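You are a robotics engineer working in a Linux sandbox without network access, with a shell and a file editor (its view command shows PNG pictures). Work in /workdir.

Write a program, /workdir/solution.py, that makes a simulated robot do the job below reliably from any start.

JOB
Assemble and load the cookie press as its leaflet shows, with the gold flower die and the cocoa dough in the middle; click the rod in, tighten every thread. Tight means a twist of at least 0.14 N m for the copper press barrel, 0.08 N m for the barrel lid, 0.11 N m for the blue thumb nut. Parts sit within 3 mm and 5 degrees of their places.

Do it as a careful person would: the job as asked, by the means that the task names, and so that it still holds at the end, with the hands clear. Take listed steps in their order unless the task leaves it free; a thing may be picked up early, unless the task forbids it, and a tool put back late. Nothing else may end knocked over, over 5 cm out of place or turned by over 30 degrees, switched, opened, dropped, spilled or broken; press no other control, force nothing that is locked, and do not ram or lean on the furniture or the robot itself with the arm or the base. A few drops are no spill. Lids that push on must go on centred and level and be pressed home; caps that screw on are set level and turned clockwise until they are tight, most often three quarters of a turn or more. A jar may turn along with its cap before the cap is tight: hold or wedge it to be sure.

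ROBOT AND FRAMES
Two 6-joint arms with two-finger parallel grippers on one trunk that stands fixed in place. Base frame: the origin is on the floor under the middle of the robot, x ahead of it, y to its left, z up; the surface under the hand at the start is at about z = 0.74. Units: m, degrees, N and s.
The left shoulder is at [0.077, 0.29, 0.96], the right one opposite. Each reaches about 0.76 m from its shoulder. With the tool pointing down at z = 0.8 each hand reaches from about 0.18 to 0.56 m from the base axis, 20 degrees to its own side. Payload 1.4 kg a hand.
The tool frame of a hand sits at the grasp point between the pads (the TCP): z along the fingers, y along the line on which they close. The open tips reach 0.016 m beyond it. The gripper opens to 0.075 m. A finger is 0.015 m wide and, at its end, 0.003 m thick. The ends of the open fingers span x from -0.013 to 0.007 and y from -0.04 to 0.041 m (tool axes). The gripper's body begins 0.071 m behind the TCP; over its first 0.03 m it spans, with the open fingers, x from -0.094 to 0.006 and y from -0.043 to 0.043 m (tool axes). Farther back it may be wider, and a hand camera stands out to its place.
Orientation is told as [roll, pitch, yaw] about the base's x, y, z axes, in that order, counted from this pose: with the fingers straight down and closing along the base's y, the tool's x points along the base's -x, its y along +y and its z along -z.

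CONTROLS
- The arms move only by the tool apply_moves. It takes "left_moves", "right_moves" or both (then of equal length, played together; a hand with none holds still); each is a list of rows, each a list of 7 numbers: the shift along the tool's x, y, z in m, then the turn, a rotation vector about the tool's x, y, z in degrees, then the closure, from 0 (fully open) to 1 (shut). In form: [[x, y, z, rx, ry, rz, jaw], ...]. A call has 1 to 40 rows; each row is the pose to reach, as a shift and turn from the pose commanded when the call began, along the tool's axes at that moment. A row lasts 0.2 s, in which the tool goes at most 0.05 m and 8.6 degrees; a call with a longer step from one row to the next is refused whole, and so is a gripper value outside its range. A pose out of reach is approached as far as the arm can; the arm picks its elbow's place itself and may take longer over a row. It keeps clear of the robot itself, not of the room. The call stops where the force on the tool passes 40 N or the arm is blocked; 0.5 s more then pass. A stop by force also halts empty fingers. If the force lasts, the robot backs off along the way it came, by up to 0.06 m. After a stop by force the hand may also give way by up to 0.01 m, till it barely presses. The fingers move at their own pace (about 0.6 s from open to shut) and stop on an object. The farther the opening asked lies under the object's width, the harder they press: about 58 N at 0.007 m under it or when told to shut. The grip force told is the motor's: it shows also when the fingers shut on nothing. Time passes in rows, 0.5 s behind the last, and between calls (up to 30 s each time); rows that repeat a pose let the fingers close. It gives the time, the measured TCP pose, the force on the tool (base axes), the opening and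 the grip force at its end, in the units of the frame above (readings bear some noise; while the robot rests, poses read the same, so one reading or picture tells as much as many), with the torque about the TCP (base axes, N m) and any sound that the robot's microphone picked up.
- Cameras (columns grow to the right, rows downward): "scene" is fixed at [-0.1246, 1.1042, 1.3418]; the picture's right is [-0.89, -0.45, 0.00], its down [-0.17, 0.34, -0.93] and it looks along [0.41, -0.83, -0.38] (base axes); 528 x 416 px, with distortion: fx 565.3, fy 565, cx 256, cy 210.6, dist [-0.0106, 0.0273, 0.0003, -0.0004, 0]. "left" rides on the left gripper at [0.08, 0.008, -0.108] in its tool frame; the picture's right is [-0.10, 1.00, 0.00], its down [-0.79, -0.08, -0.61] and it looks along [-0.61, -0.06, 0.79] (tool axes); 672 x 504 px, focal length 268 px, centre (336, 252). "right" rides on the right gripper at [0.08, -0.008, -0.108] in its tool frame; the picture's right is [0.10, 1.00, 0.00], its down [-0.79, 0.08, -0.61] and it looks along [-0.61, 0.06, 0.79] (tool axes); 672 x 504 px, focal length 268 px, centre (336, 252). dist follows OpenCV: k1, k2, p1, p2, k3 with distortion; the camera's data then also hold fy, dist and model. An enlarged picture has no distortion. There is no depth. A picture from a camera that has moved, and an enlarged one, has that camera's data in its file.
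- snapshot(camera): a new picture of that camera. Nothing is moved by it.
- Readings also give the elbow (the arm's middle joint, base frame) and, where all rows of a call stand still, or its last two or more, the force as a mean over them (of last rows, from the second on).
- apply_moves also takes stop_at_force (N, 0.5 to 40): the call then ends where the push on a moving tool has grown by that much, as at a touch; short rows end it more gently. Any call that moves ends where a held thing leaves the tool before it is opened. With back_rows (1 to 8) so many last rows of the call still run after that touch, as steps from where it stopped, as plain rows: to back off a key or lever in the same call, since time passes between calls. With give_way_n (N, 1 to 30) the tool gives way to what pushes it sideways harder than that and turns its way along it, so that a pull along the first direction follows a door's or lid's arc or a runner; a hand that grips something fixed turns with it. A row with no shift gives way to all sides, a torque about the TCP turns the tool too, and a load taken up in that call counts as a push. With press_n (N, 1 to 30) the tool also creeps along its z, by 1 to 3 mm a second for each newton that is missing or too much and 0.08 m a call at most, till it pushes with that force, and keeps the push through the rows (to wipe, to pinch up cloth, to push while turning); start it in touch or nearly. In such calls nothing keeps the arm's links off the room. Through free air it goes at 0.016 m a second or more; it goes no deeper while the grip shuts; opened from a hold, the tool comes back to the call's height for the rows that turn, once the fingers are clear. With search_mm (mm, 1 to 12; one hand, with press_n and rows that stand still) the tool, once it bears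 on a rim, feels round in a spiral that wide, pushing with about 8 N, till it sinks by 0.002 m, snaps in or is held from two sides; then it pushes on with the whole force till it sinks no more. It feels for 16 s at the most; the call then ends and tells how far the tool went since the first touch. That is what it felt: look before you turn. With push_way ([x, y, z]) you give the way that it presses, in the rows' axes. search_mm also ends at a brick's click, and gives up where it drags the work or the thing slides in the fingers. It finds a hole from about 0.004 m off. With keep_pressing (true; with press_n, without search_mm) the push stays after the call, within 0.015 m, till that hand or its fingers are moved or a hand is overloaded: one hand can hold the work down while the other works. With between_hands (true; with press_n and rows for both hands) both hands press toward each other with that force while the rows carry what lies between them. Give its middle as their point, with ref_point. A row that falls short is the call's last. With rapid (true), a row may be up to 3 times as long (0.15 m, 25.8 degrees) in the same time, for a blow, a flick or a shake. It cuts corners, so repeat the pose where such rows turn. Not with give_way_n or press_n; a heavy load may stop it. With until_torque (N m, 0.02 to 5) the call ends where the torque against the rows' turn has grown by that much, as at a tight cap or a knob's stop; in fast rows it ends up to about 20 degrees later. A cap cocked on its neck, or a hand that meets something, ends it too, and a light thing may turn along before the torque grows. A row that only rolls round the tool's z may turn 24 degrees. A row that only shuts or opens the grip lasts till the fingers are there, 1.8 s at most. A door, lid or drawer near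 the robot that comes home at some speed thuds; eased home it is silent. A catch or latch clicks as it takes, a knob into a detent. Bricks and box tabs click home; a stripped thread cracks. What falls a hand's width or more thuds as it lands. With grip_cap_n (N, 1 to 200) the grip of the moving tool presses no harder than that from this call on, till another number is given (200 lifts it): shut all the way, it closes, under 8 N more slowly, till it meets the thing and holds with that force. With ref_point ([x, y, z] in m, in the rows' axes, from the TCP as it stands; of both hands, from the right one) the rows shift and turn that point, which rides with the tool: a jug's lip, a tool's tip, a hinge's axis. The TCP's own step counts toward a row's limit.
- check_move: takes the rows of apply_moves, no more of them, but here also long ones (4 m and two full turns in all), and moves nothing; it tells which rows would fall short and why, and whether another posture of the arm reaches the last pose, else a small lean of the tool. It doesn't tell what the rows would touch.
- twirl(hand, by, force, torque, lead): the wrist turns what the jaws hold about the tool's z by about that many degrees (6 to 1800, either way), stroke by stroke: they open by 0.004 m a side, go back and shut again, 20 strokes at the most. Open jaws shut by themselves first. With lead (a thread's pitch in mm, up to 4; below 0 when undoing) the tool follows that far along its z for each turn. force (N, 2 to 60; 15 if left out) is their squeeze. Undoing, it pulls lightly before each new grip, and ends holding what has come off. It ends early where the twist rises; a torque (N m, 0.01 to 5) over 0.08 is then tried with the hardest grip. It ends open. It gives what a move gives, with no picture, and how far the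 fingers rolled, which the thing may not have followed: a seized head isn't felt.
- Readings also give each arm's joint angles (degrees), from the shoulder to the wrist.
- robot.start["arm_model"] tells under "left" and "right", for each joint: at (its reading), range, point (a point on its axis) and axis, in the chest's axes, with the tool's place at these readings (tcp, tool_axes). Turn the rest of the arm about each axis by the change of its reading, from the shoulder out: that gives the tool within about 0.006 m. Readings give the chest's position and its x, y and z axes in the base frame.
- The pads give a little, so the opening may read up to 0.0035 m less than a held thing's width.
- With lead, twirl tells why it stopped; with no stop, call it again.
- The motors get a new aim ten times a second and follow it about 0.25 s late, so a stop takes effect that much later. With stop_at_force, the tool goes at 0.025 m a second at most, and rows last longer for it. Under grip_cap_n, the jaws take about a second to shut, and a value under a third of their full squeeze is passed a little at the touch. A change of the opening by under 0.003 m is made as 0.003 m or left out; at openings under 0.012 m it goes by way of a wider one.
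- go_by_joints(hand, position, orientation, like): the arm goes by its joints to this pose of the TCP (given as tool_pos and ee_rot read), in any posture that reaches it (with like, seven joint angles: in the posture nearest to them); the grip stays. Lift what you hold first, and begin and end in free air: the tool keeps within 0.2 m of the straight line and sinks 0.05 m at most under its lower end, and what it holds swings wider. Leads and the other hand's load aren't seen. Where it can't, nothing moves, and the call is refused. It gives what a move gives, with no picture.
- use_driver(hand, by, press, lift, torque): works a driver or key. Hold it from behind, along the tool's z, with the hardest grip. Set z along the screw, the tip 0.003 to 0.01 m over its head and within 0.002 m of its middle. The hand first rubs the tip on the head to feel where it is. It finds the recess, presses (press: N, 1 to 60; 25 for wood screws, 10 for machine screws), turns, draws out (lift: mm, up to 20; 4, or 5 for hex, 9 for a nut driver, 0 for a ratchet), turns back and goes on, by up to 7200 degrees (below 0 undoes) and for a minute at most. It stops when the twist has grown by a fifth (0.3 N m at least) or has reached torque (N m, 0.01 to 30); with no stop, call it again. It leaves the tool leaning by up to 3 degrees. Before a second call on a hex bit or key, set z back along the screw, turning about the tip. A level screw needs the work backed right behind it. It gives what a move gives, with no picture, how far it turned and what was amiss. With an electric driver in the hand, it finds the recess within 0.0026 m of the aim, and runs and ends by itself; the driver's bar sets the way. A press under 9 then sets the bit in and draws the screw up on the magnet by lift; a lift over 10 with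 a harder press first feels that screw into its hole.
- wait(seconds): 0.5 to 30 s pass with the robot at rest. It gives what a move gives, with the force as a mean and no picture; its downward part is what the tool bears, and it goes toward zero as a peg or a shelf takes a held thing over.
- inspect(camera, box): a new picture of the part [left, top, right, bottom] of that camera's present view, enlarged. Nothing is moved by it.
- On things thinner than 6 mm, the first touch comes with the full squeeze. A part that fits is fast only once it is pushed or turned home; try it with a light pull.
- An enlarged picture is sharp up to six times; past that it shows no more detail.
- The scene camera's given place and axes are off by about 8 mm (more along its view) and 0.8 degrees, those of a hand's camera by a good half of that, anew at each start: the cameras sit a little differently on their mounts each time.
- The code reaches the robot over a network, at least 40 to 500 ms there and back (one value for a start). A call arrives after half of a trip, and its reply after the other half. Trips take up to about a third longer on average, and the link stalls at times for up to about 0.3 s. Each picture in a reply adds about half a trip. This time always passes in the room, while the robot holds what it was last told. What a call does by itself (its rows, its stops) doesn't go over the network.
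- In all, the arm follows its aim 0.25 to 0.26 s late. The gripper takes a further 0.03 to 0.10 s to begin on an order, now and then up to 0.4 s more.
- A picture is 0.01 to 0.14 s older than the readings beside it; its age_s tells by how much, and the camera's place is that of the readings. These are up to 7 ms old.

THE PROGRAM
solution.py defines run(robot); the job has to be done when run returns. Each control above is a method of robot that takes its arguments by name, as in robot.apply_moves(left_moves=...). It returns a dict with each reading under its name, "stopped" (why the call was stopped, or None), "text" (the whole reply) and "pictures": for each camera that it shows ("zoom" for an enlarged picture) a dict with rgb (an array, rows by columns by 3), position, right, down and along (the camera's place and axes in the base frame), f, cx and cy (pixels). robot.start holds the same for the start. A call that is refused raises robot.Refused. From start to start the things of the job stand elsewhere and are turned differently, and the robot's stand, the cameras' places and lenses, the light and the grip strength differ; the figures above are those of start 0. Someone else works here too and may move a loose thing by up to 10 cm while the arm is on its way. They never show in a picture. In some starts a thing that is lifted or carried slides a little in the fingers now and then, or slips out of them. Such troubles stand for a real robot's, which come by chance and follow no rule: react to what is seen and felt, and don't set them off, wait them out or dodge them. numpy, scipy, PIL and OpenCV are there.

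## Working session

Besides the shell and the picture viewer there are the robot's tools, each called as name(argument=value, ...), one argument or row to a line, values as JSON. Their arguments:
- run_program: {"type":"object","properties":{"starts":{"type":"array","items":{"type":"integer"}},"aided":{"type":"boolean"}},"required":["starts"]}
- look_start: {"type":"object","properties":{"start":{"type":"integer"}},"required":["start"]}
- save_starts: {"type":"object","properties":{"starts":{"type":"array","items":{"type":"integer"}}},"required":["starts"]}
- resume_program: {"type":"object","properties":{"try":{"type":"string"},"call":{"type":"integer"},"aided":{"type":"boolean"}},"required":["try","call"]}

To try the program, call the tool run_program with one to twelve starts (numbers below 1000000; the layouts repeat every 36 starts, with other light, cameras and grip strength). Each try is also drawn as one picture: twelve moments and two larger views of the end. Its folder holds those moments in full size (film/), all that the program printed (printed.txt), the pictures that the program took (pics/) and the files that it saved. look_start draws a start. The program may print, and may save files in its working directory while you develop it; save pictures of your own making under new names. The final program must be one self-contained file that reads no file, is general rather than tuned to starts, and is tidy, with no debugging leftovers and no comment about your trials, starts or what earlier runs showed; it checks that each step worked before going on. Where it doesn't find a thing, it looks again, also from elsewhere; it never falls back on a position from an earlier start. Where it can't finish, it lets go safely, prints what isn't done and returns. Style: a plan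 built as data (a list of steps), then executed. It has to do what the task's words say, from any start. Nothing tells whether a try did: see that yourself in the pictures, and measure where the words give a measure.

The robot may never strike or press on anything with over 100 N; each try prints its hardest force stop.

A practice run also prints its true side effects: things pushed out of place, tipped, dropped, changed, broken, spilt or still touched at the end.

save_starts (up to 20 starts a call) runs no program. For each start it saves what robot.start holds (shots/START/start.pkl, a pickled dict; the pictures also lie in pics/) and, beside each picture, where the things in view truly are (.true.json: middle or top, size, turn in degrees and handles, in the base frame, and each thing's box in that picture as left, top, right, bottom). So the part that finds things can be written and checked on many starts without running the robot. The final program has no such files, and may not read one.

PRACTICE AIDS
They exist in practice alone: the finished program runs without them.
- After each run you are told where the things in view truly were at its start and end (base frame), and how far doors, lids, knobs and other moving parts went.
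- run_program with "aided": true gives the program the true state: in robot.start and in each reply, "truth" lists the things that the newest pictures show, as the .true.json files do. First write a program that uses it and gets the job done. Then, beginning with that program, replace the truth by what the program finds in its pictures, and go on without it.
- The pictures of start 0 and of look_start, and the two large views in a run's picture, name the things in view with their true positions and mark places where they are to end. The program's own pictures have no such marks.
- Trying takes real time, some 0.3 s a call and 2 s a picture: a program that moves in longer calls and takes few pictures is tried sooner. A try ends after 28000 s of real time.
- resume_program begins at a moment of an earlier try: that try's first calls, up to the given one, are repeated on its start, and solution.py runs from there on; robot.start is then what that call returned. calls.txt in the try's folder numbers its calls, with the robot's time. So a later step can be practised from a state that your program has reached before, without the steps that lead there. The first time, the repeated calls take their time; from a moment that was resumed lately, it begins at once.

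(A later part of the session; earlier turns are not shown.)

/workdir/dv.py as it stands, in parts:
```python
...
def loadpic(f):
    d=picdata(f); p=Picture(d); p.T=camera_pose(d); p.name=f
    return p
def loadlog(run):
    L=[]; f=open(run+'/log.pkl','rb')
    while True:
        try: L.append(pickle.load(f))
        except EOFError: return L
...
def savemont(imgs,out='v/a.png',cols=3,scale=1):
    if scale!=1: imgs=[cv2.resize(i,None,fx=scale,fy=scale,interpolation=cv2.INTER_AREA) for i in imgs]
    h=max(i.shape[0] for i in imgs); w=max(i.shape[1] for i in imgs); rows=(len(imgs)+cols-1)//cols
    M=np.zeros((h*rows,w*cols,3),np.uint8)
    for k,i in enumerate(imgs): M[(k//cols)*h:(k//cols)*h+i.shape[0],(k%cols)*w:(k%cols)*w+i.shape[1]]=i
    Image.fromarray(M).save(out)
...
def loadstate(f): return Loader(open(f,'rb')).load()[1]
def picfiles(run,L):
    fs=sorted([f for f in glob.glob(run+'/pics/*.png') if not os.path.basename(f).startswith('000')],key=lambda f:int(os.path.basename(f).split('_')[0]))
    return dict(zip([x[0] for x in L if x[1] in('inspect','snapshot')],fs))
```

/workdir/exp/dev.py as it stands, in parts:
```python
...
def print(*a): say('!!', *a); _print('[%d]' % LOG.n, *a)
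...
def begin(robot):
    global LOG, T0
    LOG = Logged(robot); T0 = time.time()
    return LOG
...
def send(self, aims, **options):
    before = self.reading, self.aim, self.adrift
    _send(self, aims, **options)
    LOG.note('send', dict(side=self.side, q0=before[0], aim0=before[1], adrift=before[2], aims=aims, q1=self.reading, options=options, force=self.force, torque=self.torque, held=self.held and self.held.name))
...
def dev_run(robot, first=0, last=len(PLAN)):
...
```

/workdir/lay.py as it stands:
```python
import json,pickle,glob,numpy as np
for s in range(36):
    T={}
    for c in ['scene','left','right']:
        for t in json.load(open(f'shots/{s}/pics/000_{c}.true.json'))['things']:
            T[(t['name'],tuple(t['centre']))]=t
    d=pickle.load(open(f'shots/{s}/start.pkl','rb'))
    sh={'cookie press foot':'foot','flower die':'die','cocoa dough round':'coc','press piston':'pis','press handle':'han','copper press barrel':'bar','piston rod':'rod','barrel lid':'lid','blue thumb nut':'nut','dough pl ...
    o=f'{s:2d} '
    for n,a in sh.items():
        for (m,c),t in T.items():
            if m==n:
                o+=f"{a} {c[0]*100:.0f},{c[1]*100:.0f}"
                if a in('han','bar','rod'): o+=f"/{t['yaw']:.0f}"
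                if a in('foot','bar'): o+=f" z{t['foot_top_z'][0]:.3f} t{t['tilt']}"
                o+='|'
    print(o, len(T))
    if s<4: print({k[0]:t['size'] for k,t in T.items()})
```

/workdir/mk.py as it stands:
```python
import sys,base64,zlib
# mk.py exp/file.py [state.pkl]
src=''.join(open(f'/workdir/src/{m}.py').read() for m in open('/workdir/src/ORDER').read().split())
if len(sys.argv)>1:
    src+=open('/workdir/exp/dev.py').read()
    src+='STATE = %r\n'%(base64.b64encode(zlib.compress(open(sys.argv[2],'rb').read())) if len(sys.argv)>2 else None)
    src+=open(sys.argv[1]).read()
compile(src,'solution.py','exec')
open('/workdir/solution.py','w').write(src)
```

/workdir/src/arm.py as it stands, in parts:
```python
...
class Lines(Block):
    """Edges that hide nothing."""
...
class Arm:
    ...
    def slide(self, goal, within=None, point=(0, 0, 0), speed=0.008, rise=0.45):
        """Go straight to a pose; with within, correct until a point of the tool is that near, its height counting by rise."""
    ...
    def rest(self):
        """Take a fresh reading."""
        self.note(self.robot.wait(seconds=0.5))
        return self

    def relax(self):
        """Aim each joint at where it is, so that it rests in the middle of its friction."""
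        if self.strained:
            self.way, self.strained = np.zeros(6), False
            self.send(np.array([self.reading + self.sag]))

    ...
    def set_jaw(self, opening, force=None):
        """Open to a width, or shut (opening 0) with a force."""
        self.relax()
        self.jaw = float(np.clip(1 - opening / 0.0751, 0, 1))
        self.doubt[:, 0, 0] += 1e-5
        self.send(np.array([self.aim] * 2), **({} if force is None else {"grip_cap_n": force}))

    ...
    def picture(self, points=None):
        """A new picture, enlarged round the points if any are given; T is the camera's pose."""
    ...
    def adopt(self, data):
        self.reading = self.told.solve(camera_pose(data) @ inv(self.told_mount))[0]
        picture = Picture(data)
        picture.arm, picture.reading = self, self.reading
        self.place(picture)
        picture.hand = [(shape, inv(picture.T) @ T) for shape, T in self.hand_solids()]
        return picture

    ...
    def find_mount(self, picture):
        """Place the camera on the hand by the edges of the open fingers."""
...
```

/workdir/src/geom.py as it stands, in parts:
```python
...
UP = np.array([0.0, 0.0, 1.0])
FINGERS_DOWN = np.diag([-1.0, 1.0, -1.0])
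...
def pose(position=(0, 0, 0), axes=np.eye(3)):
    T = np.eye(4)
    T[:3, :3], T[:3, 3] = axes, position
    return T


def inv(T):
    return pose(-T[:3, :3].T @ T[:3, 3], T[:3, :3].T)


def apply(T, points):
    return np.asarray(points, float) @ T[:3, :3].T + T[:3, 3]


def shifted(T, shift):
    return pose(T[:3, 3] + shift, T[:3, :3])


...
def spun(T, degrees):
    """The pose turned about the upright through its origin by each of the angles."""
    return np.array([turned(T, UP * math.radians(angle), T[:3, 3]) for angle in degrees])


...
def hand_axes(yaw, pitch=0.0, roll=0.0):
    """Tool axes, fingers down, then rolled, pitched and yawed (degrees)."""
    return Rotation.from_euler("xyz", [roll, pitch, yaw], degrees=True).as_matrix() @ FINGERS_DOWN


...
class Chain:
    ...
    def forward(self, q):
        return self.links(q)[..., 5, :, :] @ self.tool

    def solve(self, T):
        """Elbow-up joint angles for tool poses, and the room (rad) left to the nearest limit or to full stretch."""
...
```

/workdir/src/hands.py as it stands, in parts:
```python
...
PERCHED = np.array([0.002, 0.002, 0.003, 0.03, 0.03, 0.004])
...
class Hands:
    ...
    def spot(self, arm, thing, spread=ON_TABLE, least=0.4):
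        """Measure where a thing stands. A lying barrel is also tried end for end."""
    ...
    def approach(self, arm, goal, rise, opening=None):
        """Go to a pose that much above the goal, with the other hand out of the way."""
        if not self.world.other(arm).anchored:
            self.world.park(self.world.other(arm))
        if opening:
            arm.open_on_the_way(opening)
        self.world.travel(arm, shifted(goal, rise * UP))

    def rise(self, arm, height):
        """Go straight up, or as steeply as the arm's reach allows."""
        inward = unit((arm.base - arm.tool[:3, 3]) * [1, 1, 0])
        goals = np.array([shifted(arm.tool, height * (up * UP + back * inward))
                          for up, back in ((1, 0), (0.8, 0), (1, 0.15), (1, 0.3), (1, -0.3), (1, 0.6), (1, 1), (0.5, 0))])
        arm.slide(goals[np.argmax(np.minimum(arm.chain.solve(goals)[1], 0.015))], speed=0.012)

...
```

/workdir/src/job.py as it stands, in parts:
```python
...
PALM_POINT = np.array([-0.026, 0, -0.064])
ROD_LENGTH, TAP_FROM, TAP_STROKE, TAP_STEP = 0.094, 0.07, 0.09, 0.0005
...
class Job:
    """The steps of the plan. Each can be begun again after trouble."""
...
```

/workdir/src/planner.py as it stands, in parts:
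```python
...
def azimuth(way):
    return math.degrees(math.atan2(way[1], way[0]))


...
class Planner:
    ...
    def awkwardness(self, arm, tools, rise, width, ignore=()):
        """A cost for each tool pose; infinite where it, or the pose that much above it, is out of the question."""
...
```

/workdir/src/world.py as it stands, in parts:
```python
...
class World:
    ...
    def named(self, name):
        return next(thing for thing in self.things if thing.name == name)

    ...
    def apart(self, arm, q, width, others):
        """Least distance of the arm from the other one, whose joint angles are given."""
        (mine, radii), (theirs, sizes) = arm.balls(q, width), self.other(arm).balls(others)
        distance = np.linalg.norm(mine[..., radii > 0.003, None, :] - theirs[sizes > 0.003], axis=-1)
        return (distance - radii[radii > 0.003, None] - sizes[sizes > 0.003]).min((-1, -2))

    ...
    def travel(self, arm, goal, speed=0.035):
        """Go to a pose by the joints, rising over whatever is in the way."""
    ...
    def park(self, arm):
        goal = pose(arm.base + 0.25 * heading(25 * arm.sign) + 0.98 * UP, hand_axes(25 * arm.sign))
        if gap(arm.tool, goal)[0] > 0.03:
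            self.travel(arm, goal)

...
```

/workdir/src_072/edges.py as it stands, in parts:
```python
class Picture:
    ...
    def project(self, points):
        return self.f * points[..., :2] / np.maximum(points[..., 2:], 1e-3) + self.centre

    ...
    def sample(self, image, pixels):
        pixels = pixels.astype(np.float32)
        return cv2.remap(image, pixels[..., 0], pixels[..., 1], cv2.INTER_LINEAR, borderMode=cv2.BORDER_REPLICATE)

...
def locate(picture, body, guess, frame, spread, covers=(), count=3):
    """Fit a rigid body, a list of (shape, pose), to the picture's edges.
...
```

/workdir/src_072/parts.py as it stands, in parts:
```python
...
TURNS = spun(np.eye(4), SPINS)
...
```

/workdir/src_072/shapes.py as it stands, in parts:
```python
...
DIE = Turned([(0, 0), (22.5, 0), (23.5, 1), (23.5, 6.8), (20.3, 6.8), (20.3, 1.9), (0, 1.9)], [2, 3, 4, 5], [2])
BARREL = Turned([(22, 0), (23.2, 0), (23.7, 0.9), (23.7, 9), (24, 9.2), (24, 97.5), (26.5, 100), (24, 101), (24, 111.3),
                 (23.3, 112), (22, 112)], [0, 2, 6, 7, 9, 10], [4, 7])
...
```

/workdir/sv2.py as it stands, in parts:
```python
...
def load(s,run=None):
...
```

```bash
cd /workdir && cat > exp/p1.py <<'EOF'
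def run(robot):
    job = dev_run(robot, 0, 1)
    world, hands = job.world, job.hands
    rod, holder = world.named('rod'), world.named('rod holder')
    P = np.array([-0.026, 0, -0.064])
    tools = spun(pose(apply(rod.T, ROD_LENGTH * UP)), azimuth(holder.T[:3, 0]) + np.arange(0, 360, 90)) @ pose(axes=FINGERS_DOWN)
    costs = np.array([job.planner.awkwardness(arm, tools @ pose(-P), 0.07, 0.075, [rod, holder]) for arm in world.arms])
    print(costs)
    a, k = np.unravel_index(costs.argmin(), costs.shape); arm = world.arms[a]
    hands.approach(arm, tools[k] @ pose(-P), 0.09, 0.075)
    hands.spot(arm, rod, PERCHED, 0.3)
    top = pose(apply(rod.T, ROD_LENGTH * UP), tools[k, :3, :3])
    for x, y in [(-26, 0), (-44, 0), (-35, 0), (-18, 0), (-10, 0), (-26, 6), (-26, -6), (-35, 6), (-35, -6), (-18, 6), (-18, -6), (-52, 0)]:
        P = np.array([x, y, -64]) / 1000
        touch = top @ pose(-P)
        arm.slide(shifted(touch, 0.008 * UP), within=0.0015, point=P); arm.relax()
        A = arm.chain.forward(arm.aim); out = []
        for d in np.arange(0.004, 0.05, 0.004):
            arm.send(np.array([arm.chain.solve(shifted(A, -d * UP))[0]] * 3))
            at = (apply(arm.tool, P) - top[:3, 3]) * 1000
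            out.append('%.1f/%.0f' % (at[2], arm.force[2]))
            if arm.force[2] > 6 or arm.stopped: break
        print(x, y, ' '.join(out), 'xy', at[:2])
        hands.rise(arm, 0.015)
    hands.rise(arm, 0.08)
EOF
python3 mk.py exp/p1.py; python3 lay.py 2>/dev/null | head -5
```

```text
 0 foot 43,13 z0.740 t0|die 39,33|coc 34,-5|pis 25,15|han 32,8/58|bar 52,20/-90 z0.737 t88|rod 51,-3/-83|lid 54,8|nut 26,9|pla 36,-9| 16
{'cookie press foot': [0.08, 0.08, 0.033], 'flower die': [0.047, 0.047, 0.007], 'honey dough round': [0.039, 0.039, 0.03], 'cocoa dough round': [0.039, 0.039, 0.03], 'press piston': [0.041, 0.041, 0.026], 'press handle': [0.088, 0.02, 0.012], 'copper press barrel': [0.053, 0.053, 0.112], 'piston rod': [0.01, 0.01, 0.094], 'barrel lid': [0.057, 0.057, 0.022], 'blue thumb nut': [0.026, 0.026, 0.017], 'dough plate': [0.166, 0.166, 0.011], 'star die': [0.047, 0.047, 0.007], 'rod holder': [0.056, 0.056, 0.032], 'die holder': [0.06, 0.236, 0.02], 'ribbon die': [0.047, 0.047, 0.007]}
 1 foot 67,7 z0.740 t0|die 44,26|coc 43,-10|pis 50,13|han 47,3/-175|bar 65,23/-56 z0.737 t88|rod 60,-5/-67|lid 46,35|nut 43,10|pla 44,-14| 16
{'cookie press foot': [0.08, 0.08, 0.033], 'flower die': [0.047, 0.047, 0.007], 'honey dough round': [0.039, 0.039, 0.03], 'cocoa dough round': [0.039, 0.039, 0.03], 'press piston': [0.041, 0.041, 0.026], 'press handle': [0.088, 0.02, 0.012], 'copper press barrel': [0.053, 0.053, 0.112], 'piston rod': [0.01, 0.01, 0.094], 'barrel lid': [0.057, 0.057, 0.022], 'blue thumb nut': [0.026, 0.026, 0.017], 'dough plate': [0.166, 0.166, 0.011], 'star die': [0.047, 0.047, 0.007], 'die holder': [0.06, 0.236, 0.02], 'rod holder': [0.056, 0.056, 0.032], 'sugar bee': [0.023, 0.014, 0.034]}
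 2 foot 44,7 z0.740 t0|die 48,31|coc 40,-7|pis 69,27|han 70,-9/159|bar 49,42/141 z0.737 t88|rod 62,4/-93|lid 58,23|nut 35,3|pla 43,-11| 16
```

run_program(
  starts=[27,25],
)

```text
start 27: the program ran to its end; ended at 335 s after 210 calls; force stops 0; side effects: none; picture: runs/074_start27/film.png
truly, at the start (base frame, m): cookie press foot middle [0.406, 0.139, 0.756], turned 40.0 degrees; flower die middle [0.337, 0.358, 0.763], turned -92.0 degrees; honey dough round middle [0.36, -0.06, 0.759], turned -92.0 degrees; cocoa dough round middle [0.299, -0.023, 0.759], turned -92.0 degrees; honey dough round middle [0.297, -0.094, 0.759], turned -92.0 degrees; press piston middle [0.377, 0.235, 0.753], turned -92.0 degrees; press handle middle [0.56, 0.003, 0.746], turned 64.0 degrees; copper press barrel middle [0.528, 0.118, 0.765], turned -46.0 degrees; piston rod middle [0.47, -0.011, 0.795], turned -76.0 degrees; barrel lid middle [0.259, 0.077, 0.751], turned -179.0 degrees; blue thumb nut middle [0.306, 0.148, 0.748], turned 112.0 degrees; dough plate middle [0.319, -0.059, 0.746], turned -92.0 degrees; rod holder middle [0.47, -0.011, 0.756], turned -76.0 degrees; star die middle [0.257, 0.36, 0.763], turned -92.0 degrees; die holder middle [0.337, 0.358, 0.75], turned -92.0 degrees; ribbon die middle [0.417, 0.356, 0.763], turned -92.0 degrees
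truly, at the end (base frame, m): cookie press foot middle [0.406, 0.139, 0.756], turned 40.0 degrees; flower die middle [0.337, 0.358, 0.763], turned -92.0 degrees; honey dough round middle [0.36, -0.06, 0.759], turned -92.0 degrees; cocoa dough round middle [0.299, -0.023, 0.759], turned -92.0 degrees; honey dough round middle [0.297, -0.094, 0.759], turned -92.0 degrees; press piston middle [0.377, 0.235, 0.753], turned -92.0 degrees; press handle middle [0.56, 0.003, 0.746], turned 64.0 degrees; copper press barrel middle [0.528, 0.118, 0.765], turned -46.0 degrees; piston rod middle [0.472, -0.01, 0.795], turned -73.0 degrees; barrel lid middle [0.259, 0.077, 0.751], turned -179.0 degrees; blue thumb nut middle [0.306, 0.148, 0.748], turned 112.0 degrees; rod holder middle [0.471, -0.01, 0.756], turned -75.0 degrees; dough plate middle [0.319, -0.059, 0.746], turned -92.0 degrees; star die middle [0.257, 0.36, 0.763], turned -92.0 degrees; die holder middle [0.337, 0.358, 0.75], turned -92.0 degrees; ribbon die middle [0.417, 0.356, 0.763], turned -92.0 degrees
[50] done t 107 real 96
[50] [[ inf  inf  inf  inf]
 [8.17 2.32  inf 3.01]]
[65] -26 0 6.6/0 4.6/1 1.9/1 -1.7/1 -7.7/1 -10.4/1 -11.3/4 -11.4/5 -11.9/7 xy [6.49 2.31]
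[77] -44 0 6.2/0 6.0/1 4.1/1 2.2/1 -2.2/1 -6.2/3 -6.3/4 -6.6/6 -7.0/7 xy [6.81 4.98]
[92] -35 0 8.1/1 7.7/1 6.2/1 1.3/1 -2.0/1 -7.0/1 -9.9/1 -10.4/4 -10.3/5 -10.8/6 -11.1/6 xy [6.09 4.51]
[104] -18 0 7.2/1 3.8/0 3.2/1 -1.0/1 -5.3/1 -8.7/3 -9.0/4 -9.0/6 -9.2/7 xy [6.75 2.88]
[120] -10 0 10.0/0 9.6/0 8.9/1 6.2/1 2.6/1 -1.2/1 -5.0/1 -6.8/4 -6.9/6 -6.9/7 xy [6.73 2.88]
[133] -26 6 8.4/0 7.9/1 4.5/1 1.9/1 -1.8/1 -5.4/1 -8.2/1 -10.0/4 -10.3/5 -10.5/6 xy [2.61 3.63]
[144] -26 -6 7.3/-0 7.0/1 6.8/1 3.6/1 -0.1/1 -0.4/3 -0.3/5 -0.5/6 xy [7.41 3.57]
[158] -35 6 8.2/1 6.4/1 5.0/1 1.0/1 -2.5/1 -6.9/1 -10.2/4 -10.6/5 -10.7/6 -11.0/7 xy [4.   3.52]
[168] -35 -6 6.4/1 5.9/1 4.9/1 1.0/1 -0.6/3 -0.5/4 -0.8/7 xy [4.94 1.79]
[183] -18 6 8.5/0 8.0/1 2.5/1 -0.2/1 -2.0/1 -5.5/1 -8.7/3 -9.0/3 -9.2/5 -9.4/6 -9.6/7 xy [3.44 1.97]
[194] -18 -6 6.8/-0 6.5/1 5.7/0 1.8/1 -0.0/5 -0.4/5 -0.8/6 -0.9/7 xy [6.2 2.9]
[208] -52 0 6.9/0 5.9/1 4.4/1 0.1/1 -4.7/1 -6.6/3 -6.9/4 -7.0/5 -7.3/5 -7.5/6 xy [5.62 5.17]

start 25: the program crashed; ended at 115 s after 50 calls; force stops 0; side effects: none; picture: runs/074_start25/film.png
truly, at the start (base frame, m): cookie press foot middle [0.475, 0.071, 0.756], turned 74.0 degrees; flower die middle [0.517, 0.365, 0.763], turned -79.0 degrees; honey dough round middle [0.449, -0.101, 0.759], turned -90.0 degrees; cocoa dough round middle [0.387, -0.065, 0.759], turned -90.0 degrees; honey dough round middle [0.387, -0.136, 0.759], turned -90.0 degrees; press piston middle [0.352, 0.104, 0.753], turned 165.0 degrees; press handle middle [0.589, -0.092, 0.746], turned 63.0 degrees; copper press barrel middle [0.594, 0.232, 0.765], turned 62.0 degrees; piston rod middle [0.593, 0.026, 0.795], turned -90.0 degrees; barrel lid middle [0.366, 0.216, 0.751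], turned -15.0 degrees; blue thumb nut middle [0.466, 0.192, 0.748], turned 44.0 degrees; dough plate middle [0.408, -0.101, 0.746], turned -90.0 degrees; star die middle [0.439, 0.351, 0.763], turned -79.0 degrees; die holder middle [0.517, 0.365, 0.75], turned -79.0 degrees; rod holder middle [0.593, 0.026, 0.756], turned -90.0 degrees; ribbon die middle [0.596, 0.38, 0.763], turned -79.0 degrees
truly, at the end (base frame, m): cookie press foot middle [0.475, 0.071, 0.756], turned 74.0 degrees; flower die middle [0.517, 0.365, 0.763], turned -79.0 degrees; honey dough round middle [0.449, -0.101, 0.759], turned -90.0 degrees; cocoa dough round middle [0.387, -0.065, 0.759], turned -90.0 degrees; honey dough round middle [0.387, -0.136, 0.759], turned -90.0 degrees; press piston middle [0.352, 0.104, 0.753], turned 165.0 degrees; press handle middle [0.589, -0.092, 0.746], turned 63.0 degrees; copper press barrel middle [0.594, 0.232, 0.765], turned 62.0 degrees; piston rod middle [0.593, 0.026, 0.795], turned -90.0 degrees; barrel lid middle [0.366, 0.216, 0.751], turned -15.0 degrees; blue thumb nut middle [0.466, 0.192, 0.748], turned 44.0 degrees; star die middle [0.439, 0.351, 0.763], turned -79.0 degrees; die holder middle [0.517, 0.365, 0.75], turned -79.0 degrees; ribbon die middle [0.596, 0.38, 0.763], turned -79.0 degrees; honey-topped comb cake middle [0.68, 0.586, 0.756], turned -90.0 degrees; pick holder middle [0.595, 0.645, 0.752], turned -90.0 degrees
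[50] done t 115 real 97
[50] [[inf inf inf inf]
 [inf inf inf inf]]
Traceback (most recent call last):
  File "solution.py", line 2346, in run
    hands.approach(arm, tools[k] @ pose(-P), 0.09, 0.075)
    ~~~~~~~~~~~~~~^^^^^^^^^^^^^^^^^^^^^^^^^^^^^^^^^^^^^^^
  File "solution.py", line 1619, in approach
    self.world.travel(arm, shifted(goal, rise * UP))
    ~~~~~~~~~~~~~~~~~^^^^^^^^^^^^^^^^^^^^^^^^^^^^^^^
  File "solution.py", line 1082, in travel
    raise Trouble(f"the {arm.side} arm cannot reach there")
<run_path>.Trouble: the left arm cannot reach there
```

```bash
cd /workdir && cat > exp/p2.py <<'EOF'
def run(robot):
    robot = begin(robot); job = Job(robot); world = job.world
    L, R = world.left, world.right
    R.find_mount(R.adopt(robot.start['pictures']['right']))
    tl = pose([0.36, 0.10, 1.02], hand_axes(-90, -80))
    print(L.chain.solve(tl)[1])
    best = None
    for yaw in range(40, 140, 10):
        for lean in range(90, 140, 5):
            axes = hand_axes(yaw, -lean)
            cam = pose(axes=axes) @ R.mount
            for d in (0.17, 0.2):
                target = apply(tl, [-0.044, 0, -0.07])
                eye = target + d * tl[:3, 2]
                T = pose(eye - cam[:3, 3], axes)
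                q, room = R.chain.solve(T)
                if room > 0.05:
                    c = -cam[:3, 2] @ tl[:3, 2] - d
                    if best is None or c > best[0]: best = c, T, q, yaw, lean, d
    print(best[0], best[3:], world.apart(R, best[2], 0.075, L.chain.solve(tl)[0]))
    world.park(R); world.travel(L, tl); world.travel(R, best[1])
    out = []
    for w in (0.075, 0.066, 0.058, 0.05, 0.04, 0.03, 0.02, 0.0):
        L.set_jaw(w); L.rest()
        p = R.picture(apply(L.tool, np.array([(x, y, -0.07) for x in (-0.1, 0.012) for y in (-0.055, 0.055)])))
        pickle.dump((p.rgb, p.f, p.centre, p.T, L.tool, L.width), open('palm_%02d.pkl' % (w * 1000), 'wb'))
EOF
python3 mk.py exp/p2.py; grep -n "def hand_axes" -A6 src/geom.py
```

```text
84:def hand_axes(yaw, pitch=0.0, roll=0.0):
85-    """Tool axes, fingers down, then rolled, pitched and yawed (degrees)."""
86-    return Rotation.from_euler("xyz", [roll, pitch, yaw], degrees=True).as_matrix() @ FINGERS_DOWN
87-
88-
89-def rpy(axes):
90-    return Rotation.from_matrix(axes @ FINGERS_DOWN).as_euler("xyz", degrees=True)
```

run_program(
  starts=[0],
)

```text
start 0: the program ran to its end; ended at 42 s after 28 calls; force stops 0; side effects: none; picture: runs/075_start0/film.png
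truly, at the start (base frame, m): cookie press foot middle [0.433, 0.132, 0.756], turned 97.0 degrees; flower die middle [0.393, 0.33, 0.763], turned -88.0 degrees; honey dough round middle [0.402, -0.089, 0.759], turned -92.0 degrees; cocoa dough round middle [0.342, -0.051, 0.759], turned -92.0 degrees; honey dough round middle [0.34, -0.122, 0.759], turned -92.0 degrees; press piston middle [0.25, 0.153, 0.753], turned 9.0 degrees; press handle middle [0.322, 0.085, 0.746], turned 58.0 degrees; copper press barrel middle [0.524, 0.199, 0.765], turned -90.0 degrees; piston rod middle [0.506, -0.034, 0.795], turned -83.0 degrees; barrel lid middle [0.543, 0.08, 0.751], turned -148.0 degrees; blue thumb nut middle [0.255, 0.093, 0.748], turned -69.0 degrees; dough plate middle [0.362, -0.088, 0.746], turned -92.0 degrees; star die middle [0.313, 0.327, 0.763], turned -88.0 degrees; rod holder middle [0.506, -0.034, 0.756], turned -83.0 degrees; die holder middle [0.393, 0.33, 0.75], turned -88.0 degrees; ribbon die middle [0.473, 0.334, 0.763], turned -88.0 degrees
truly, at the end (base frame, m): cookie press foot middle [0.433, 0.132, 0.756], turned 97.0 degrees; flower die middle [0.393, 0.33, 0.763], turned -88.0 degrees; honey dough round middle [0.402, -0.089, 0.759], turned -92.0 degrees; cocoa dough round middle [0.342, -0.051, 0.759], turned -92.0 degrees; honey dough round middle [0.34, -0.122, 0.759], turned -92.0 degrees; press piston middle [0.25, 0.153, 0.753], turned 9.0 degrees; press handle middle [0.322, 0.085, 0.746], turned 58.0 degrees; copper press barrel middle [0.524, 0.199, 0.765], turned -90.0 degrees; piston rod middle [0.506, -0.034, 0.795], turned -83.0 degrees; barrel lid middle [0.543, 0.08, 0.751], turned -148.0 degrees; blue thumb nut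 middle [0.255, 0.093, 0.748], turned -69.0 degrees; rod holder middle [0.506, -0.034, 0.756], turned -83.0 degrees; dough plate middle [0.362, -0.088, 0.746], turned -92.0 degrees; star die middle [0.313, 0.327, 0.763], turned -88.0 degrees; die holder middle [0.393, 0.33, 0.75], turned -88.0 degrees; ribbon die middle [0.473, 0.334, 0.763], turned -88.0 degrees
[0] 0.19111367171572563
[0] 0.7170058081607105 (90, 90, 0.17) 0.04301399217050813
```

```bash
cd /workdir && cat > t59.py <<'EOF'
from dv import *
ims=[]
for f in sorted(glob.glob('runs/075_start0/palm_*.pkl'))[::-1]:
    rgb,fo,c,T,tool,w=pickle.load(open(f,'rb'))
    xs=np.arange(20,-110,-0.25)/1000; ys=np.arange(-62,62,0.25)/1000
    P=np.stack(np.meshgrid(ys,xs),-1); P=np.dstack([P[...,1],P[...,0],np.full(P.shape[:2],-0.066)])
    s=apply(inv(T)@tool,P.reshape(-1,3)).reshape(P.shape); px=(fo*s[...,:2]/s[...,2:]+c).astype(np.float32)
    im=cv2.remap(np.uint8(255*(rgb/255.)**0.45),px[...,0],px[...,1],cv2.INTER_LINEAR)
    cv2.putText(im,'%.0f'%(w*1000),(5,20),0,0.7,(255,0,0),2)
    for x in (0,-26,-44): cv2.drawMarker(im,(248,int((20-x)*4)),(255,255,0),0,10)
    ims.append(im)
savemont(ims[:6],cols=3)
EOF
python3 t59.py
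```

```text
(no output)
```

View /workdir/v/a.png

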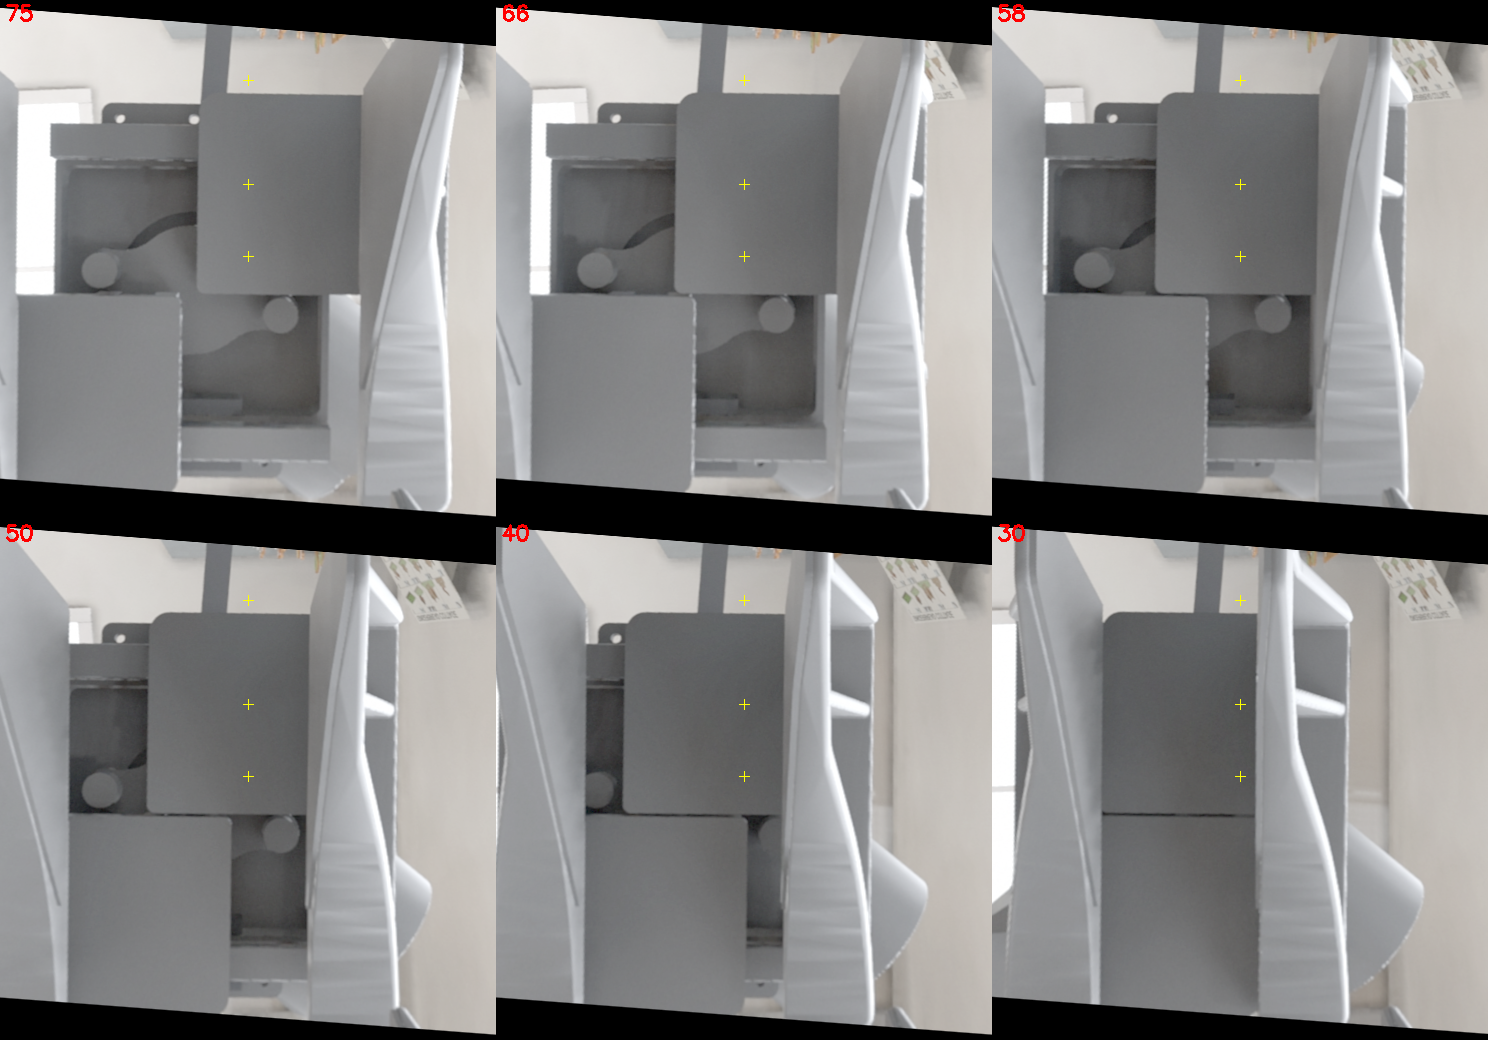

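```bash
cd /workdir && cat > exp/p1.py <<'EOF'
def run(robot):
    job = dev_run(robot, 0, 1)
    world, hands = job.world, job.hands
    rod, holder = world.named('rod'), world.named('rod holder')
    for arm in world.arms:
        P = np.array([-0.058, 0, -0.064])
        tools = pose(apply(rod.T, ROD_LENGTH * UP)) @ TURNS @ pose(axes=FINGERS_DOWN)
        costs = job.planner.awkwardness(arm, tools @ pose(-P), 0.07, 0.038, [rod, holder])
        print(arm.side, costs.min())
        if not np.isfinite(costs.min()): continue
        k = costs.argmin()
        hands.approach(arm, tools[k] @ pose(-P), 0.07, 0.038)
        hands.spot(arm, rod, PERCHED, 0.3)
        top = pose(apply(rod.T, ROD_LENGTH * UP), tools[k, :3, :3])
        for x, y in [(-58, 0), (-58, 9), (-58, -9), (-44, 0), (-74, 0), (-38, 9), (-38, -9)]:
            P = np.array([x, y, -64]) / 1000
            touch = top @ pose(-P)
            arm.slide(shifted(touch, 0.006 * UP), within=0.0015, point=P); arm.relax()
            A = arm.chain.forward(arm.aim); out = []
            for d in np.arange(0.008, 0.05, 0.004):
                arm.send(np.array([arm.chain.solve(shifted(A, -d * UP))[0]] * 3))
                at = apply(inv(arm.tool), top[:3, 3]) * 1000
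                if arm.force[2] > 4 or arm.stopped: break
            print(x, y, 'rod top in tool', at)
            hands.rise(arm, 0.015)
        hands.rise(arm, 0.08)
EOF
python3 mk.py exp/p1.py; python3 lay.py 2>/dev/null | grep -v "^{" | sed 's/.*\(rod [^|]*\).*/\1/' | nl -v0 | tr '\n' ';' | sed 's/  */ /g;s/\t/ /g'
```

```text
 0 rod 51,-3/-83; 1 rod 60,-5/-67; 2 rod 62,4/-93; 3 rod 59,-4/-88; 4 rod 56,-2/-83; 5 rod 46,-4/-87; 6 rod 57,-5/-88; 7 rod 57,-7/-72; 8 rod 57,2/-85; 9 rod 59,-3/-69; 10 rod 56,-1/-95; 11 rod 53,-11/-80; 12 rod 56,3/-78; 13 rod 54,-2/-111; 14 rod 54,-8/-63; 15 rod 49,-11/-71; 16 rod 60,11/-105; 17 rod 53,-3/-83; 18 rod 64,-8/-107; 19 rod 56,-6/-95; 20 rod 50,-5/-95; 21 rod 66,3/-52; 22 rod 40,6/-77; 23 rod 50,5/-87; 24 rod 55,10/-95; 25 rod 59,3/-90; 26 rod 62,5/-55; 27 rod 47,-1/-76; 28 rod 46,-8/-104; 29 rod 49,-6/-119; 30 rod 49,5/-76; 31 rod 64,11/-111; 32 rod 56,3/-73; 33 rod 48,1/-88; 34 rod 67,-2/-61; 35 rod 41,8/-88;
```

run_program(
  starts=[22],
)

```text
start 22: the program ran to its end; ended at 281 s after 162 calls; force stops 0; side effects: none; picture: runs/076_start22/film.png
truly, at the start (base frame, m): cookie press foot middle [0.412, 0.191, 0.756], turned 123.0 degrees; flower die middle [0.415, 0.342, 0.763], turned -80.0 degrees; honey dough round middle [0.357, -0.09, 0.759], turned -82.0 degrees; cocoa dough round middle [0.291, -0.064, 0.759], turned -82.0 degrees; honey dough round middle [0.301, -0.134, 0.759], turned -82.0 degrees; press piston middle [0.256, 0.247, 0.753], turned -75.0 degrees; press handle middle [0.542, -0.102, 0.746], turned -1.0 degrees; copper press barrel middle [0.541, 0.183, 0.765], turned 103.0 degrees; piston rod middle [0.402, 0.06, 0.795], turned -77.0 degrees;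 barrel lid middle [0.261, 0.155, 0.751], turned -44.0 degrees; blue thumb nut middle [0.291, 0.059, 0.748], turned -21.0 degrees; dough plate middle [0.316, -0.096, 0.746], turned -82.0 degrees; rod holder middle [0.402, 0.06, 0.756], turned -77.0 degrees; star die middle [0.336, 0.328, 0.763], turned -80.0 degrees; die holder middle [0.415, 0.342, 0.75], turned -80.0 degrees; ribbon die middle [0.494, 0.356, 0.763], turned -80.0 degrees
truly, at the end (base frame, m): cookie press foot middle [0.343, 0.167, 0.756], turned 122.0 degrees; flower die middle [0.415, 0.342, 0.763], turned -80.0 degrees; honey dough round middle [0.357, -0.09, 0.759], turned -82.0 degrees; cocoa dough round middle [0.291, -0.064, 0.759], turned -82.0 degrees; honey dough round middle [0.301, -0.134, 0.759], turned -82.0 degrees; press piston middle [0.256, 0.247, 0.753], turned -75.0 degrees; press handle middle [0.542, -0.102, 0.746], turned -1.0 degrees; copper press barrel middle [0.541, 0.183, 0.765], turned 103.0 degrees; piston rod middle [0.403, 0.061, 0.795], turned -77.0 degrees; barrel lid middle [0.261, 0.155, 0.751], turned -44.0 degrees; blue thumb nut middle [0.291, 0.059, 0.748], turned -21.0 degrees; rod holder middle [0.403, 0.061, 0.756], turned -77.0 degrees; dough plate middle [0.316, -0.096, 0.746], turned -82.0 degrees; star die middle [0.336, 0.328, 0.763], turned -80.0 degrees; die holder middle [0.415, 0.342, 0.75], turned -80.0 degrees; ribbon die middle [0.494, 0.356, 0.763], turned -80.0 degrees
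[50] done t 106 real 88
[50] left 0.9415635879185773
[58] -58 0 rod top in tool [-51.97   0.4  -65.53]
[65] -58 9 rod top in tool [-52.3    8.68 -65.48]
[72] -58 -9 rod top in tool [-52.82  -7.7  -65.53]
[79] -44 0 rod top in tool [-38.55   0.1  -65.35]
[87] -74 0 rod top in tool [-66.06   0.38 -65.81]
[93] -38 9 rod top in tool [-37.16   8.27 -59.02]
[100] -38 -9 rod top in tool [-36.87  -7.15 -65.27]
[102] right 1.2707932100748185
[112] -58 0 rod top in tool [-52.82   1.41 -64.06]
[121] -58 9 rod top in tool [-53.59   9.45 -63.88]
[129] -58 -9 rod top in tool [-52.31  -7.29 -63.97]
[137] -44 0 rod top in tool [-39.38   0.55 -63.73]
[146] -74 0 rod top in tool [-65.31   1.84 -64.38]
[152] -38 9 rod top in tool [-37.16   9.89 -57.19]
[160] -38 -9 rod top in tool [-38.53  -6.04 -63.55]
```

```bash
cd /workdir
cat > t60.py <<'EOF'
from dv import *
ims=[]
for run in ['073_start26','073_start23','073_start24','073_start29']:
    run='runs/'+run; L=loadlog(run); F=picfiles(run,L)
    ds=[x[3] for x in L if x[1]=='note' and x[2]=='find' and x[3]['name']=='die' and abs(x[3]['spread'][1]-0.0006)<1e-9]
    d=ds[1]; p=loadpic(F[d['n']])
    g=np.arange(-26,26,0.1)/1000
    P=np.dstack([*np.meshgrid(g,g),np.full((len(g),len(g)),0.0019)])
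    px=p.project(apply(inv(d['C'])@d['T'],P.reshape(-1,3))).reshape(len(g),len(g),2)
    im=p.sample(p.rgb,px); ims.append(im)
savemont(ims,cols=2)
EOF
python3 t60.py
```

```text
(no output)
```

View /workdir/v/a.png

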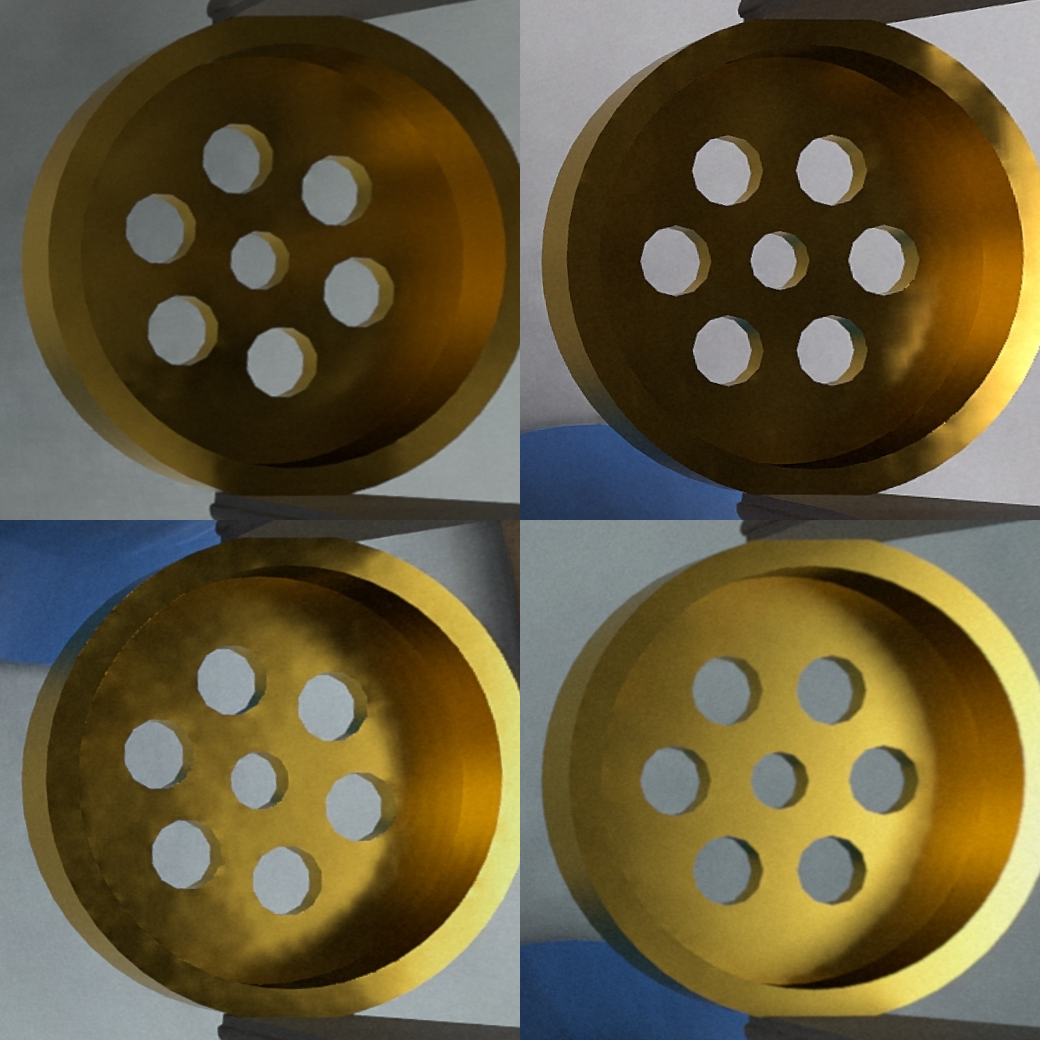

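```bash
cd /workdir && cat > t61.py <<'EOF'
from dv import *
def ring(x,y,r):
    a=np.radians(np.arange(0,361,30)); p=np.c_[x+r*np.cos(a),y+r*np.sin(a),np.full(13,1.9)]
    return list(zip(p,p[1:]))
HOLES=Lines(DIE.corners*1000, ring(0,0,2.95)+[l for a in np.radians(range(0,360,60)) for l in ring(10.4*math.cos(a),10.4*math.sin(a),3.5)])
ims=[]
for s in range(23,31):
    run=f'runs/073_start{s}'; L=loadlog(run); F=picfiles(run,L)
    job=loadstate(run+'/state_03.pkl'); die=job.world.pressed[1]; rel=inv(job.foot.T)@die.T
    print(s,'die rel foot (base axes)',(die.T-job.foot.T)[:3,3]*1000)
    finds=[x[3] for x in L if x[1]=='note' and x[2]=='find']
    for k,d in enumerate(finds):
        if d['name']=='press' and finds[k-1]['name']=='barrel':
            b=finds[k-1]; p=loadpic(F[d['n']]); back=inv(d['C'])
            g=pose(d['guess'][:3,3]+0.017*UP)
            covers=[(BARREL,back@b['T'])]
            t0=time.time()
            fits=[locate(p,[(HOLES,np.eye(4))],back@T,back@pose(g[:3,3]),[.0015,.0015,.0006,.001,.001,.2],covers,1) for T in spun(g,range(0,60,15))]
            f=max(filter(None,fits),key=lambda f:f.merit,default=None)
            if not f: print('  none'); continue
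            T=d['C']@f.T
            print('  ',d['n'],'press %.2f'%d['support'],(d['T']-d['guess'])[:3,3]*1000,'holes %.2f %.0f'%(f.support,f.seen*1000),(T-g)[:3,3]*1000,'yaw %.1f'%(azimuth(T[:3,0])%60),'barrel-die',(b['T']-T)[:3,3]*1000,'%.2fs'%(time.time()-t0))
EOF
python3 t61.py; grep -h "caught\|in_place barrel" runs/073*/trace.txt
```

```text
23 die rel foot (base axes) [-0.11 -0.18 18.48]
   137 press 0.59 [ 0.63 -1.68 -0.75] holes 0.97 100 [ 0.15 -1.9   0.68] yaw 59.4 barrel-die [ 2.02  4.35 25.27] 0.09s
   139 press 0.57 [-0.06 -0.02  1.37] holes 0.96 97 [-0.16 -0.21  0.66] yaw 59.3 barrel-die [ 0.85  2.22 19.01] 0.08s
   143 press 0.64 [-0.27  0.57  1.38] holes 0.96 97 [0.12 0.21 0.31] yaw 59.4 barrel-die [ 0.75  1.19 19.75] 0.07s
   150 press 0.50 [3.11 0.83 1.67] holes 0.95 94 [ 2.91 -0.57 -0.28] yaw 57.7 barrel-die [-0.47  1.69 12.67] 0.07s
24 die rel foot (base axes) [-0.05 -0.45 18.77]
   141 press 0.42 [-1.51 -0.33  0.53] holes 0.94 96 [0.96 1.93 0.14] yaw 30.0 barrel-die [-0.3  -5.18 22.22] 0.07s
   143 press 0.67 [ 1.1   1.97 -0.33] holes 0.93 96 [1.36 1.64 0.08] yaw 30.0 barrel-die [ 0.26 -3.48 18.86] 0.07s
   147 press 0.59 [-0.11 -1.28  0.62] holes 0.92 96 [ 0.08 -1.71  0.21] yaw 29.7 barrel-die [ 0.61  0.52 19.66] 0.07s
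   152 press 0.51 [-0.3   0.35  1.27] holes 0.86 85 [-0.08 -0.08  0.21] yaw 29.4 barrel-die [ 0.3   0.2  15.18] 0.07s
25 die rel foot (base axes) [ 0.1   0.19 18.51]
   139 press 0.60 [ 0.68  2.68 -0.67] holes 0.91 97 [ 1.3   2.92 -0.39] yaw 15.5 barrel-die [-0.83 -4.21 23.43] 0.06s
   142 press 0.59 [0.99 0.13 1.27] holes 0.88 96 [ 1.12  0.14 -0.14] yaw 15.5 barrel-die [-0.71 -0.98 20.03] 0.07s
   146 press 0.47 [-1.76 -2.77  0.49] holes 0.88 96 [-0.   -1.09 -0.52] yaw 15.4 barrel-die [ 0.84  0.2  20.05] 0.06s
   152 press 0.51 [-0.03 -1.23  1.78] holes 0.85 93 [ 0.46 -1.11 -0.56] yaw 3.7 barrel-die [-0.07  2.17 14.81] 0.07s
26 die rel foot (base axes) [-0.68  0.04 18.61]
   195 press 0.74 [ 0.81  2.46 -1.  ] holes 0.87 64 [ 0.48  2.15 -0.02] yaw 47.6 barrel-die [-0.55 -3.08 25.74] 0.05s
   199 press 0.64 [-0.1  -1.27  0.33] holes 0.82 53 [-0.03 -1.55 -0.04] yaw 47.7 barrel-die [ 0.65  0.38 19.2 ] 0.06s
   202 press 0.63 [-0.2  -0.75  0.15] holes 0.82 53 [-0.15 -1.08 -0.03] yaw 47.6 barrel-die [ 0.53  0.36 19.04] 0.06s
   207 press 0.55 [ 1.45  2.26 -0.65] holes 0.81 53 [2.26 2.91 0.11] yaw 49.6 barrel-die [-0.51 -1.17 14.85] 0.06s
27 die rel foot (base axes) [-0.04  0.36 18.73]
   136 press 0.52 [1.51 2.44 0.81] holes 0.84 90 [ 1.53  2.71 -0.59] yaw 0.1 barrel-die [-0.48 -2.88 23.87] 0.06s
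   138 press 0.43 [1.57 1.97 0.86] holes 0.84 89 [ 1.53  2.1  -0.69] yaw 0.0 barrel-die [-0.78 -3.26 19.93] 0.10s
   145 press 0.43 [1.57 0.96 0.55] holes 0.85 89 [ 1.41  1.05 -0.55] yaw 59.9 barrel-die [-0.58 -1.09 20.38] 0.06s
   151 press 0.40 [1.32 1.69 1.01] holes 0.82 87 [ 1.52  2.13 -0.66] yaw 0.4 barrel-die [-0.08 -0.91 14.61] 0.06s
28 die rel foot (base axes) [-0.8   0.52 18.48]
   130 press 0.67 [ 0.17 -3.    0.24] holes 0.88 50 [-0.47 -2.39  0.28] yaw 0.1 barrel-die [ 3.67  3.28 25.56] 0.05s
   134 press 0.68 [0.19 0.91 0.76] holes 0.85 34 [-0.25  1.   -0.19] yaw 0.6 barrel-die [ 0.77 -0.91 19.61] 0.06s
   136 press 0.68 [0.37 1.13 0.15] holes 0.84 33 [-0.34  1.47 -0.24] yaw 1.0 barrel-die [ 0.82 -1.07 18.86] 0.05s
   144 press 0.60 [-0.45  0.82  1.12] holes 0.83 29 [-0.93  0.51 -0.29] yaw 58.7 barrel-die [ 0.26  0.42 13.63] 0.06s
29 die rel foot (base axes) [-0.87 -0.61 18.64]
   153 press 0.61 [-0.33 -1.52 -0.02] holes 0.76 84 [-0.48 -2.34 -0.06] yaw 42.1 barrel-die [ 0.93  3.95 21.85] 0.06s
   156 press 0.58 [-0.09 -0.4   0.23] holes 0.73 76 [-0.15 -1.17 -0.07] yaw 42.4 barrel-die [ 0.75  2.06 19.84] 0.06s
   158 press 0.57 [-0.01 -0.23  0.49] holes 0.73 75 [-0.08 -0.97 -0.1 ] yaw 42.4 barrel-die [ 0.65  1.94 19.84] 0.06s
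   163 press 0.42 [1.52 1.97 0.99] holes 0.68 59 [ 0.88  2.29 -0.29] yaw 48.4 barrel-die [ 0.17 -0.5  15.02] 0.06s
30 die rel foot (base axes) [ 0.02  0.29 18.27]
   120 press 0.65 [1.01 1.81 0.67] holes 0.96 103 [0.95 1.93 0.21] yaw 59.5 barrel-die [ 1.38 -4.94 25.27] 0.06s
   123 press 0.71 [ 0.03 -1.81  0.6 ] holes 0.96 100 [ 0.13 -1.46 -0.19] yaw 59.3 barrel-die [ 0.21  0.52 20.  ] 0.06s
   125 press 0.68 [-0.22  0.18  0.65] holes 0.96 100 [-0.1  0.4 -0.4] yaw 59.3 barrel-die [ 0.23 -0.37 19.59] 0.06s
   131 press 0.73 [-0.01  1.53  0.68] holes 0.94 97 [ 0.13  1.79 -0.47] yaw 0.0 barrel-die [ 0.08  0.28 12.89] 0.06s
[154]   caught False
[156]   in_place barrel True [ 0.85 -0.03 31.17] tilt 0.6
[659]   caught False
[677]   caught False
[159]   in_place barrel True [ 0.2  -0.05 30.43] tilt 0.0
[489]   caught False
[694]   caught False
[714]   caught False
[737]   caught False
[760]   caught False
[783]   caught False
[800]   caught False
[215]   caught True
[219]   in_place barrel True [ 0.4  -0.83 30.82] tilt 0.5
[773]   caught False
[791]   caught False
[156]   in_place barrel True [ 0.84 -0.23 31.26] tilt 0.5
[148]   in_place barrel True [ 0.29  0.84 30.88] tilt 0.5
[171]   caught True
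[175]   in_place barrel True [-0.31  0.89 31.41] tilt 0.3
[141]   in_place barrel True [ 0.03 -0.19 30.1 ] tilt 0.2
```

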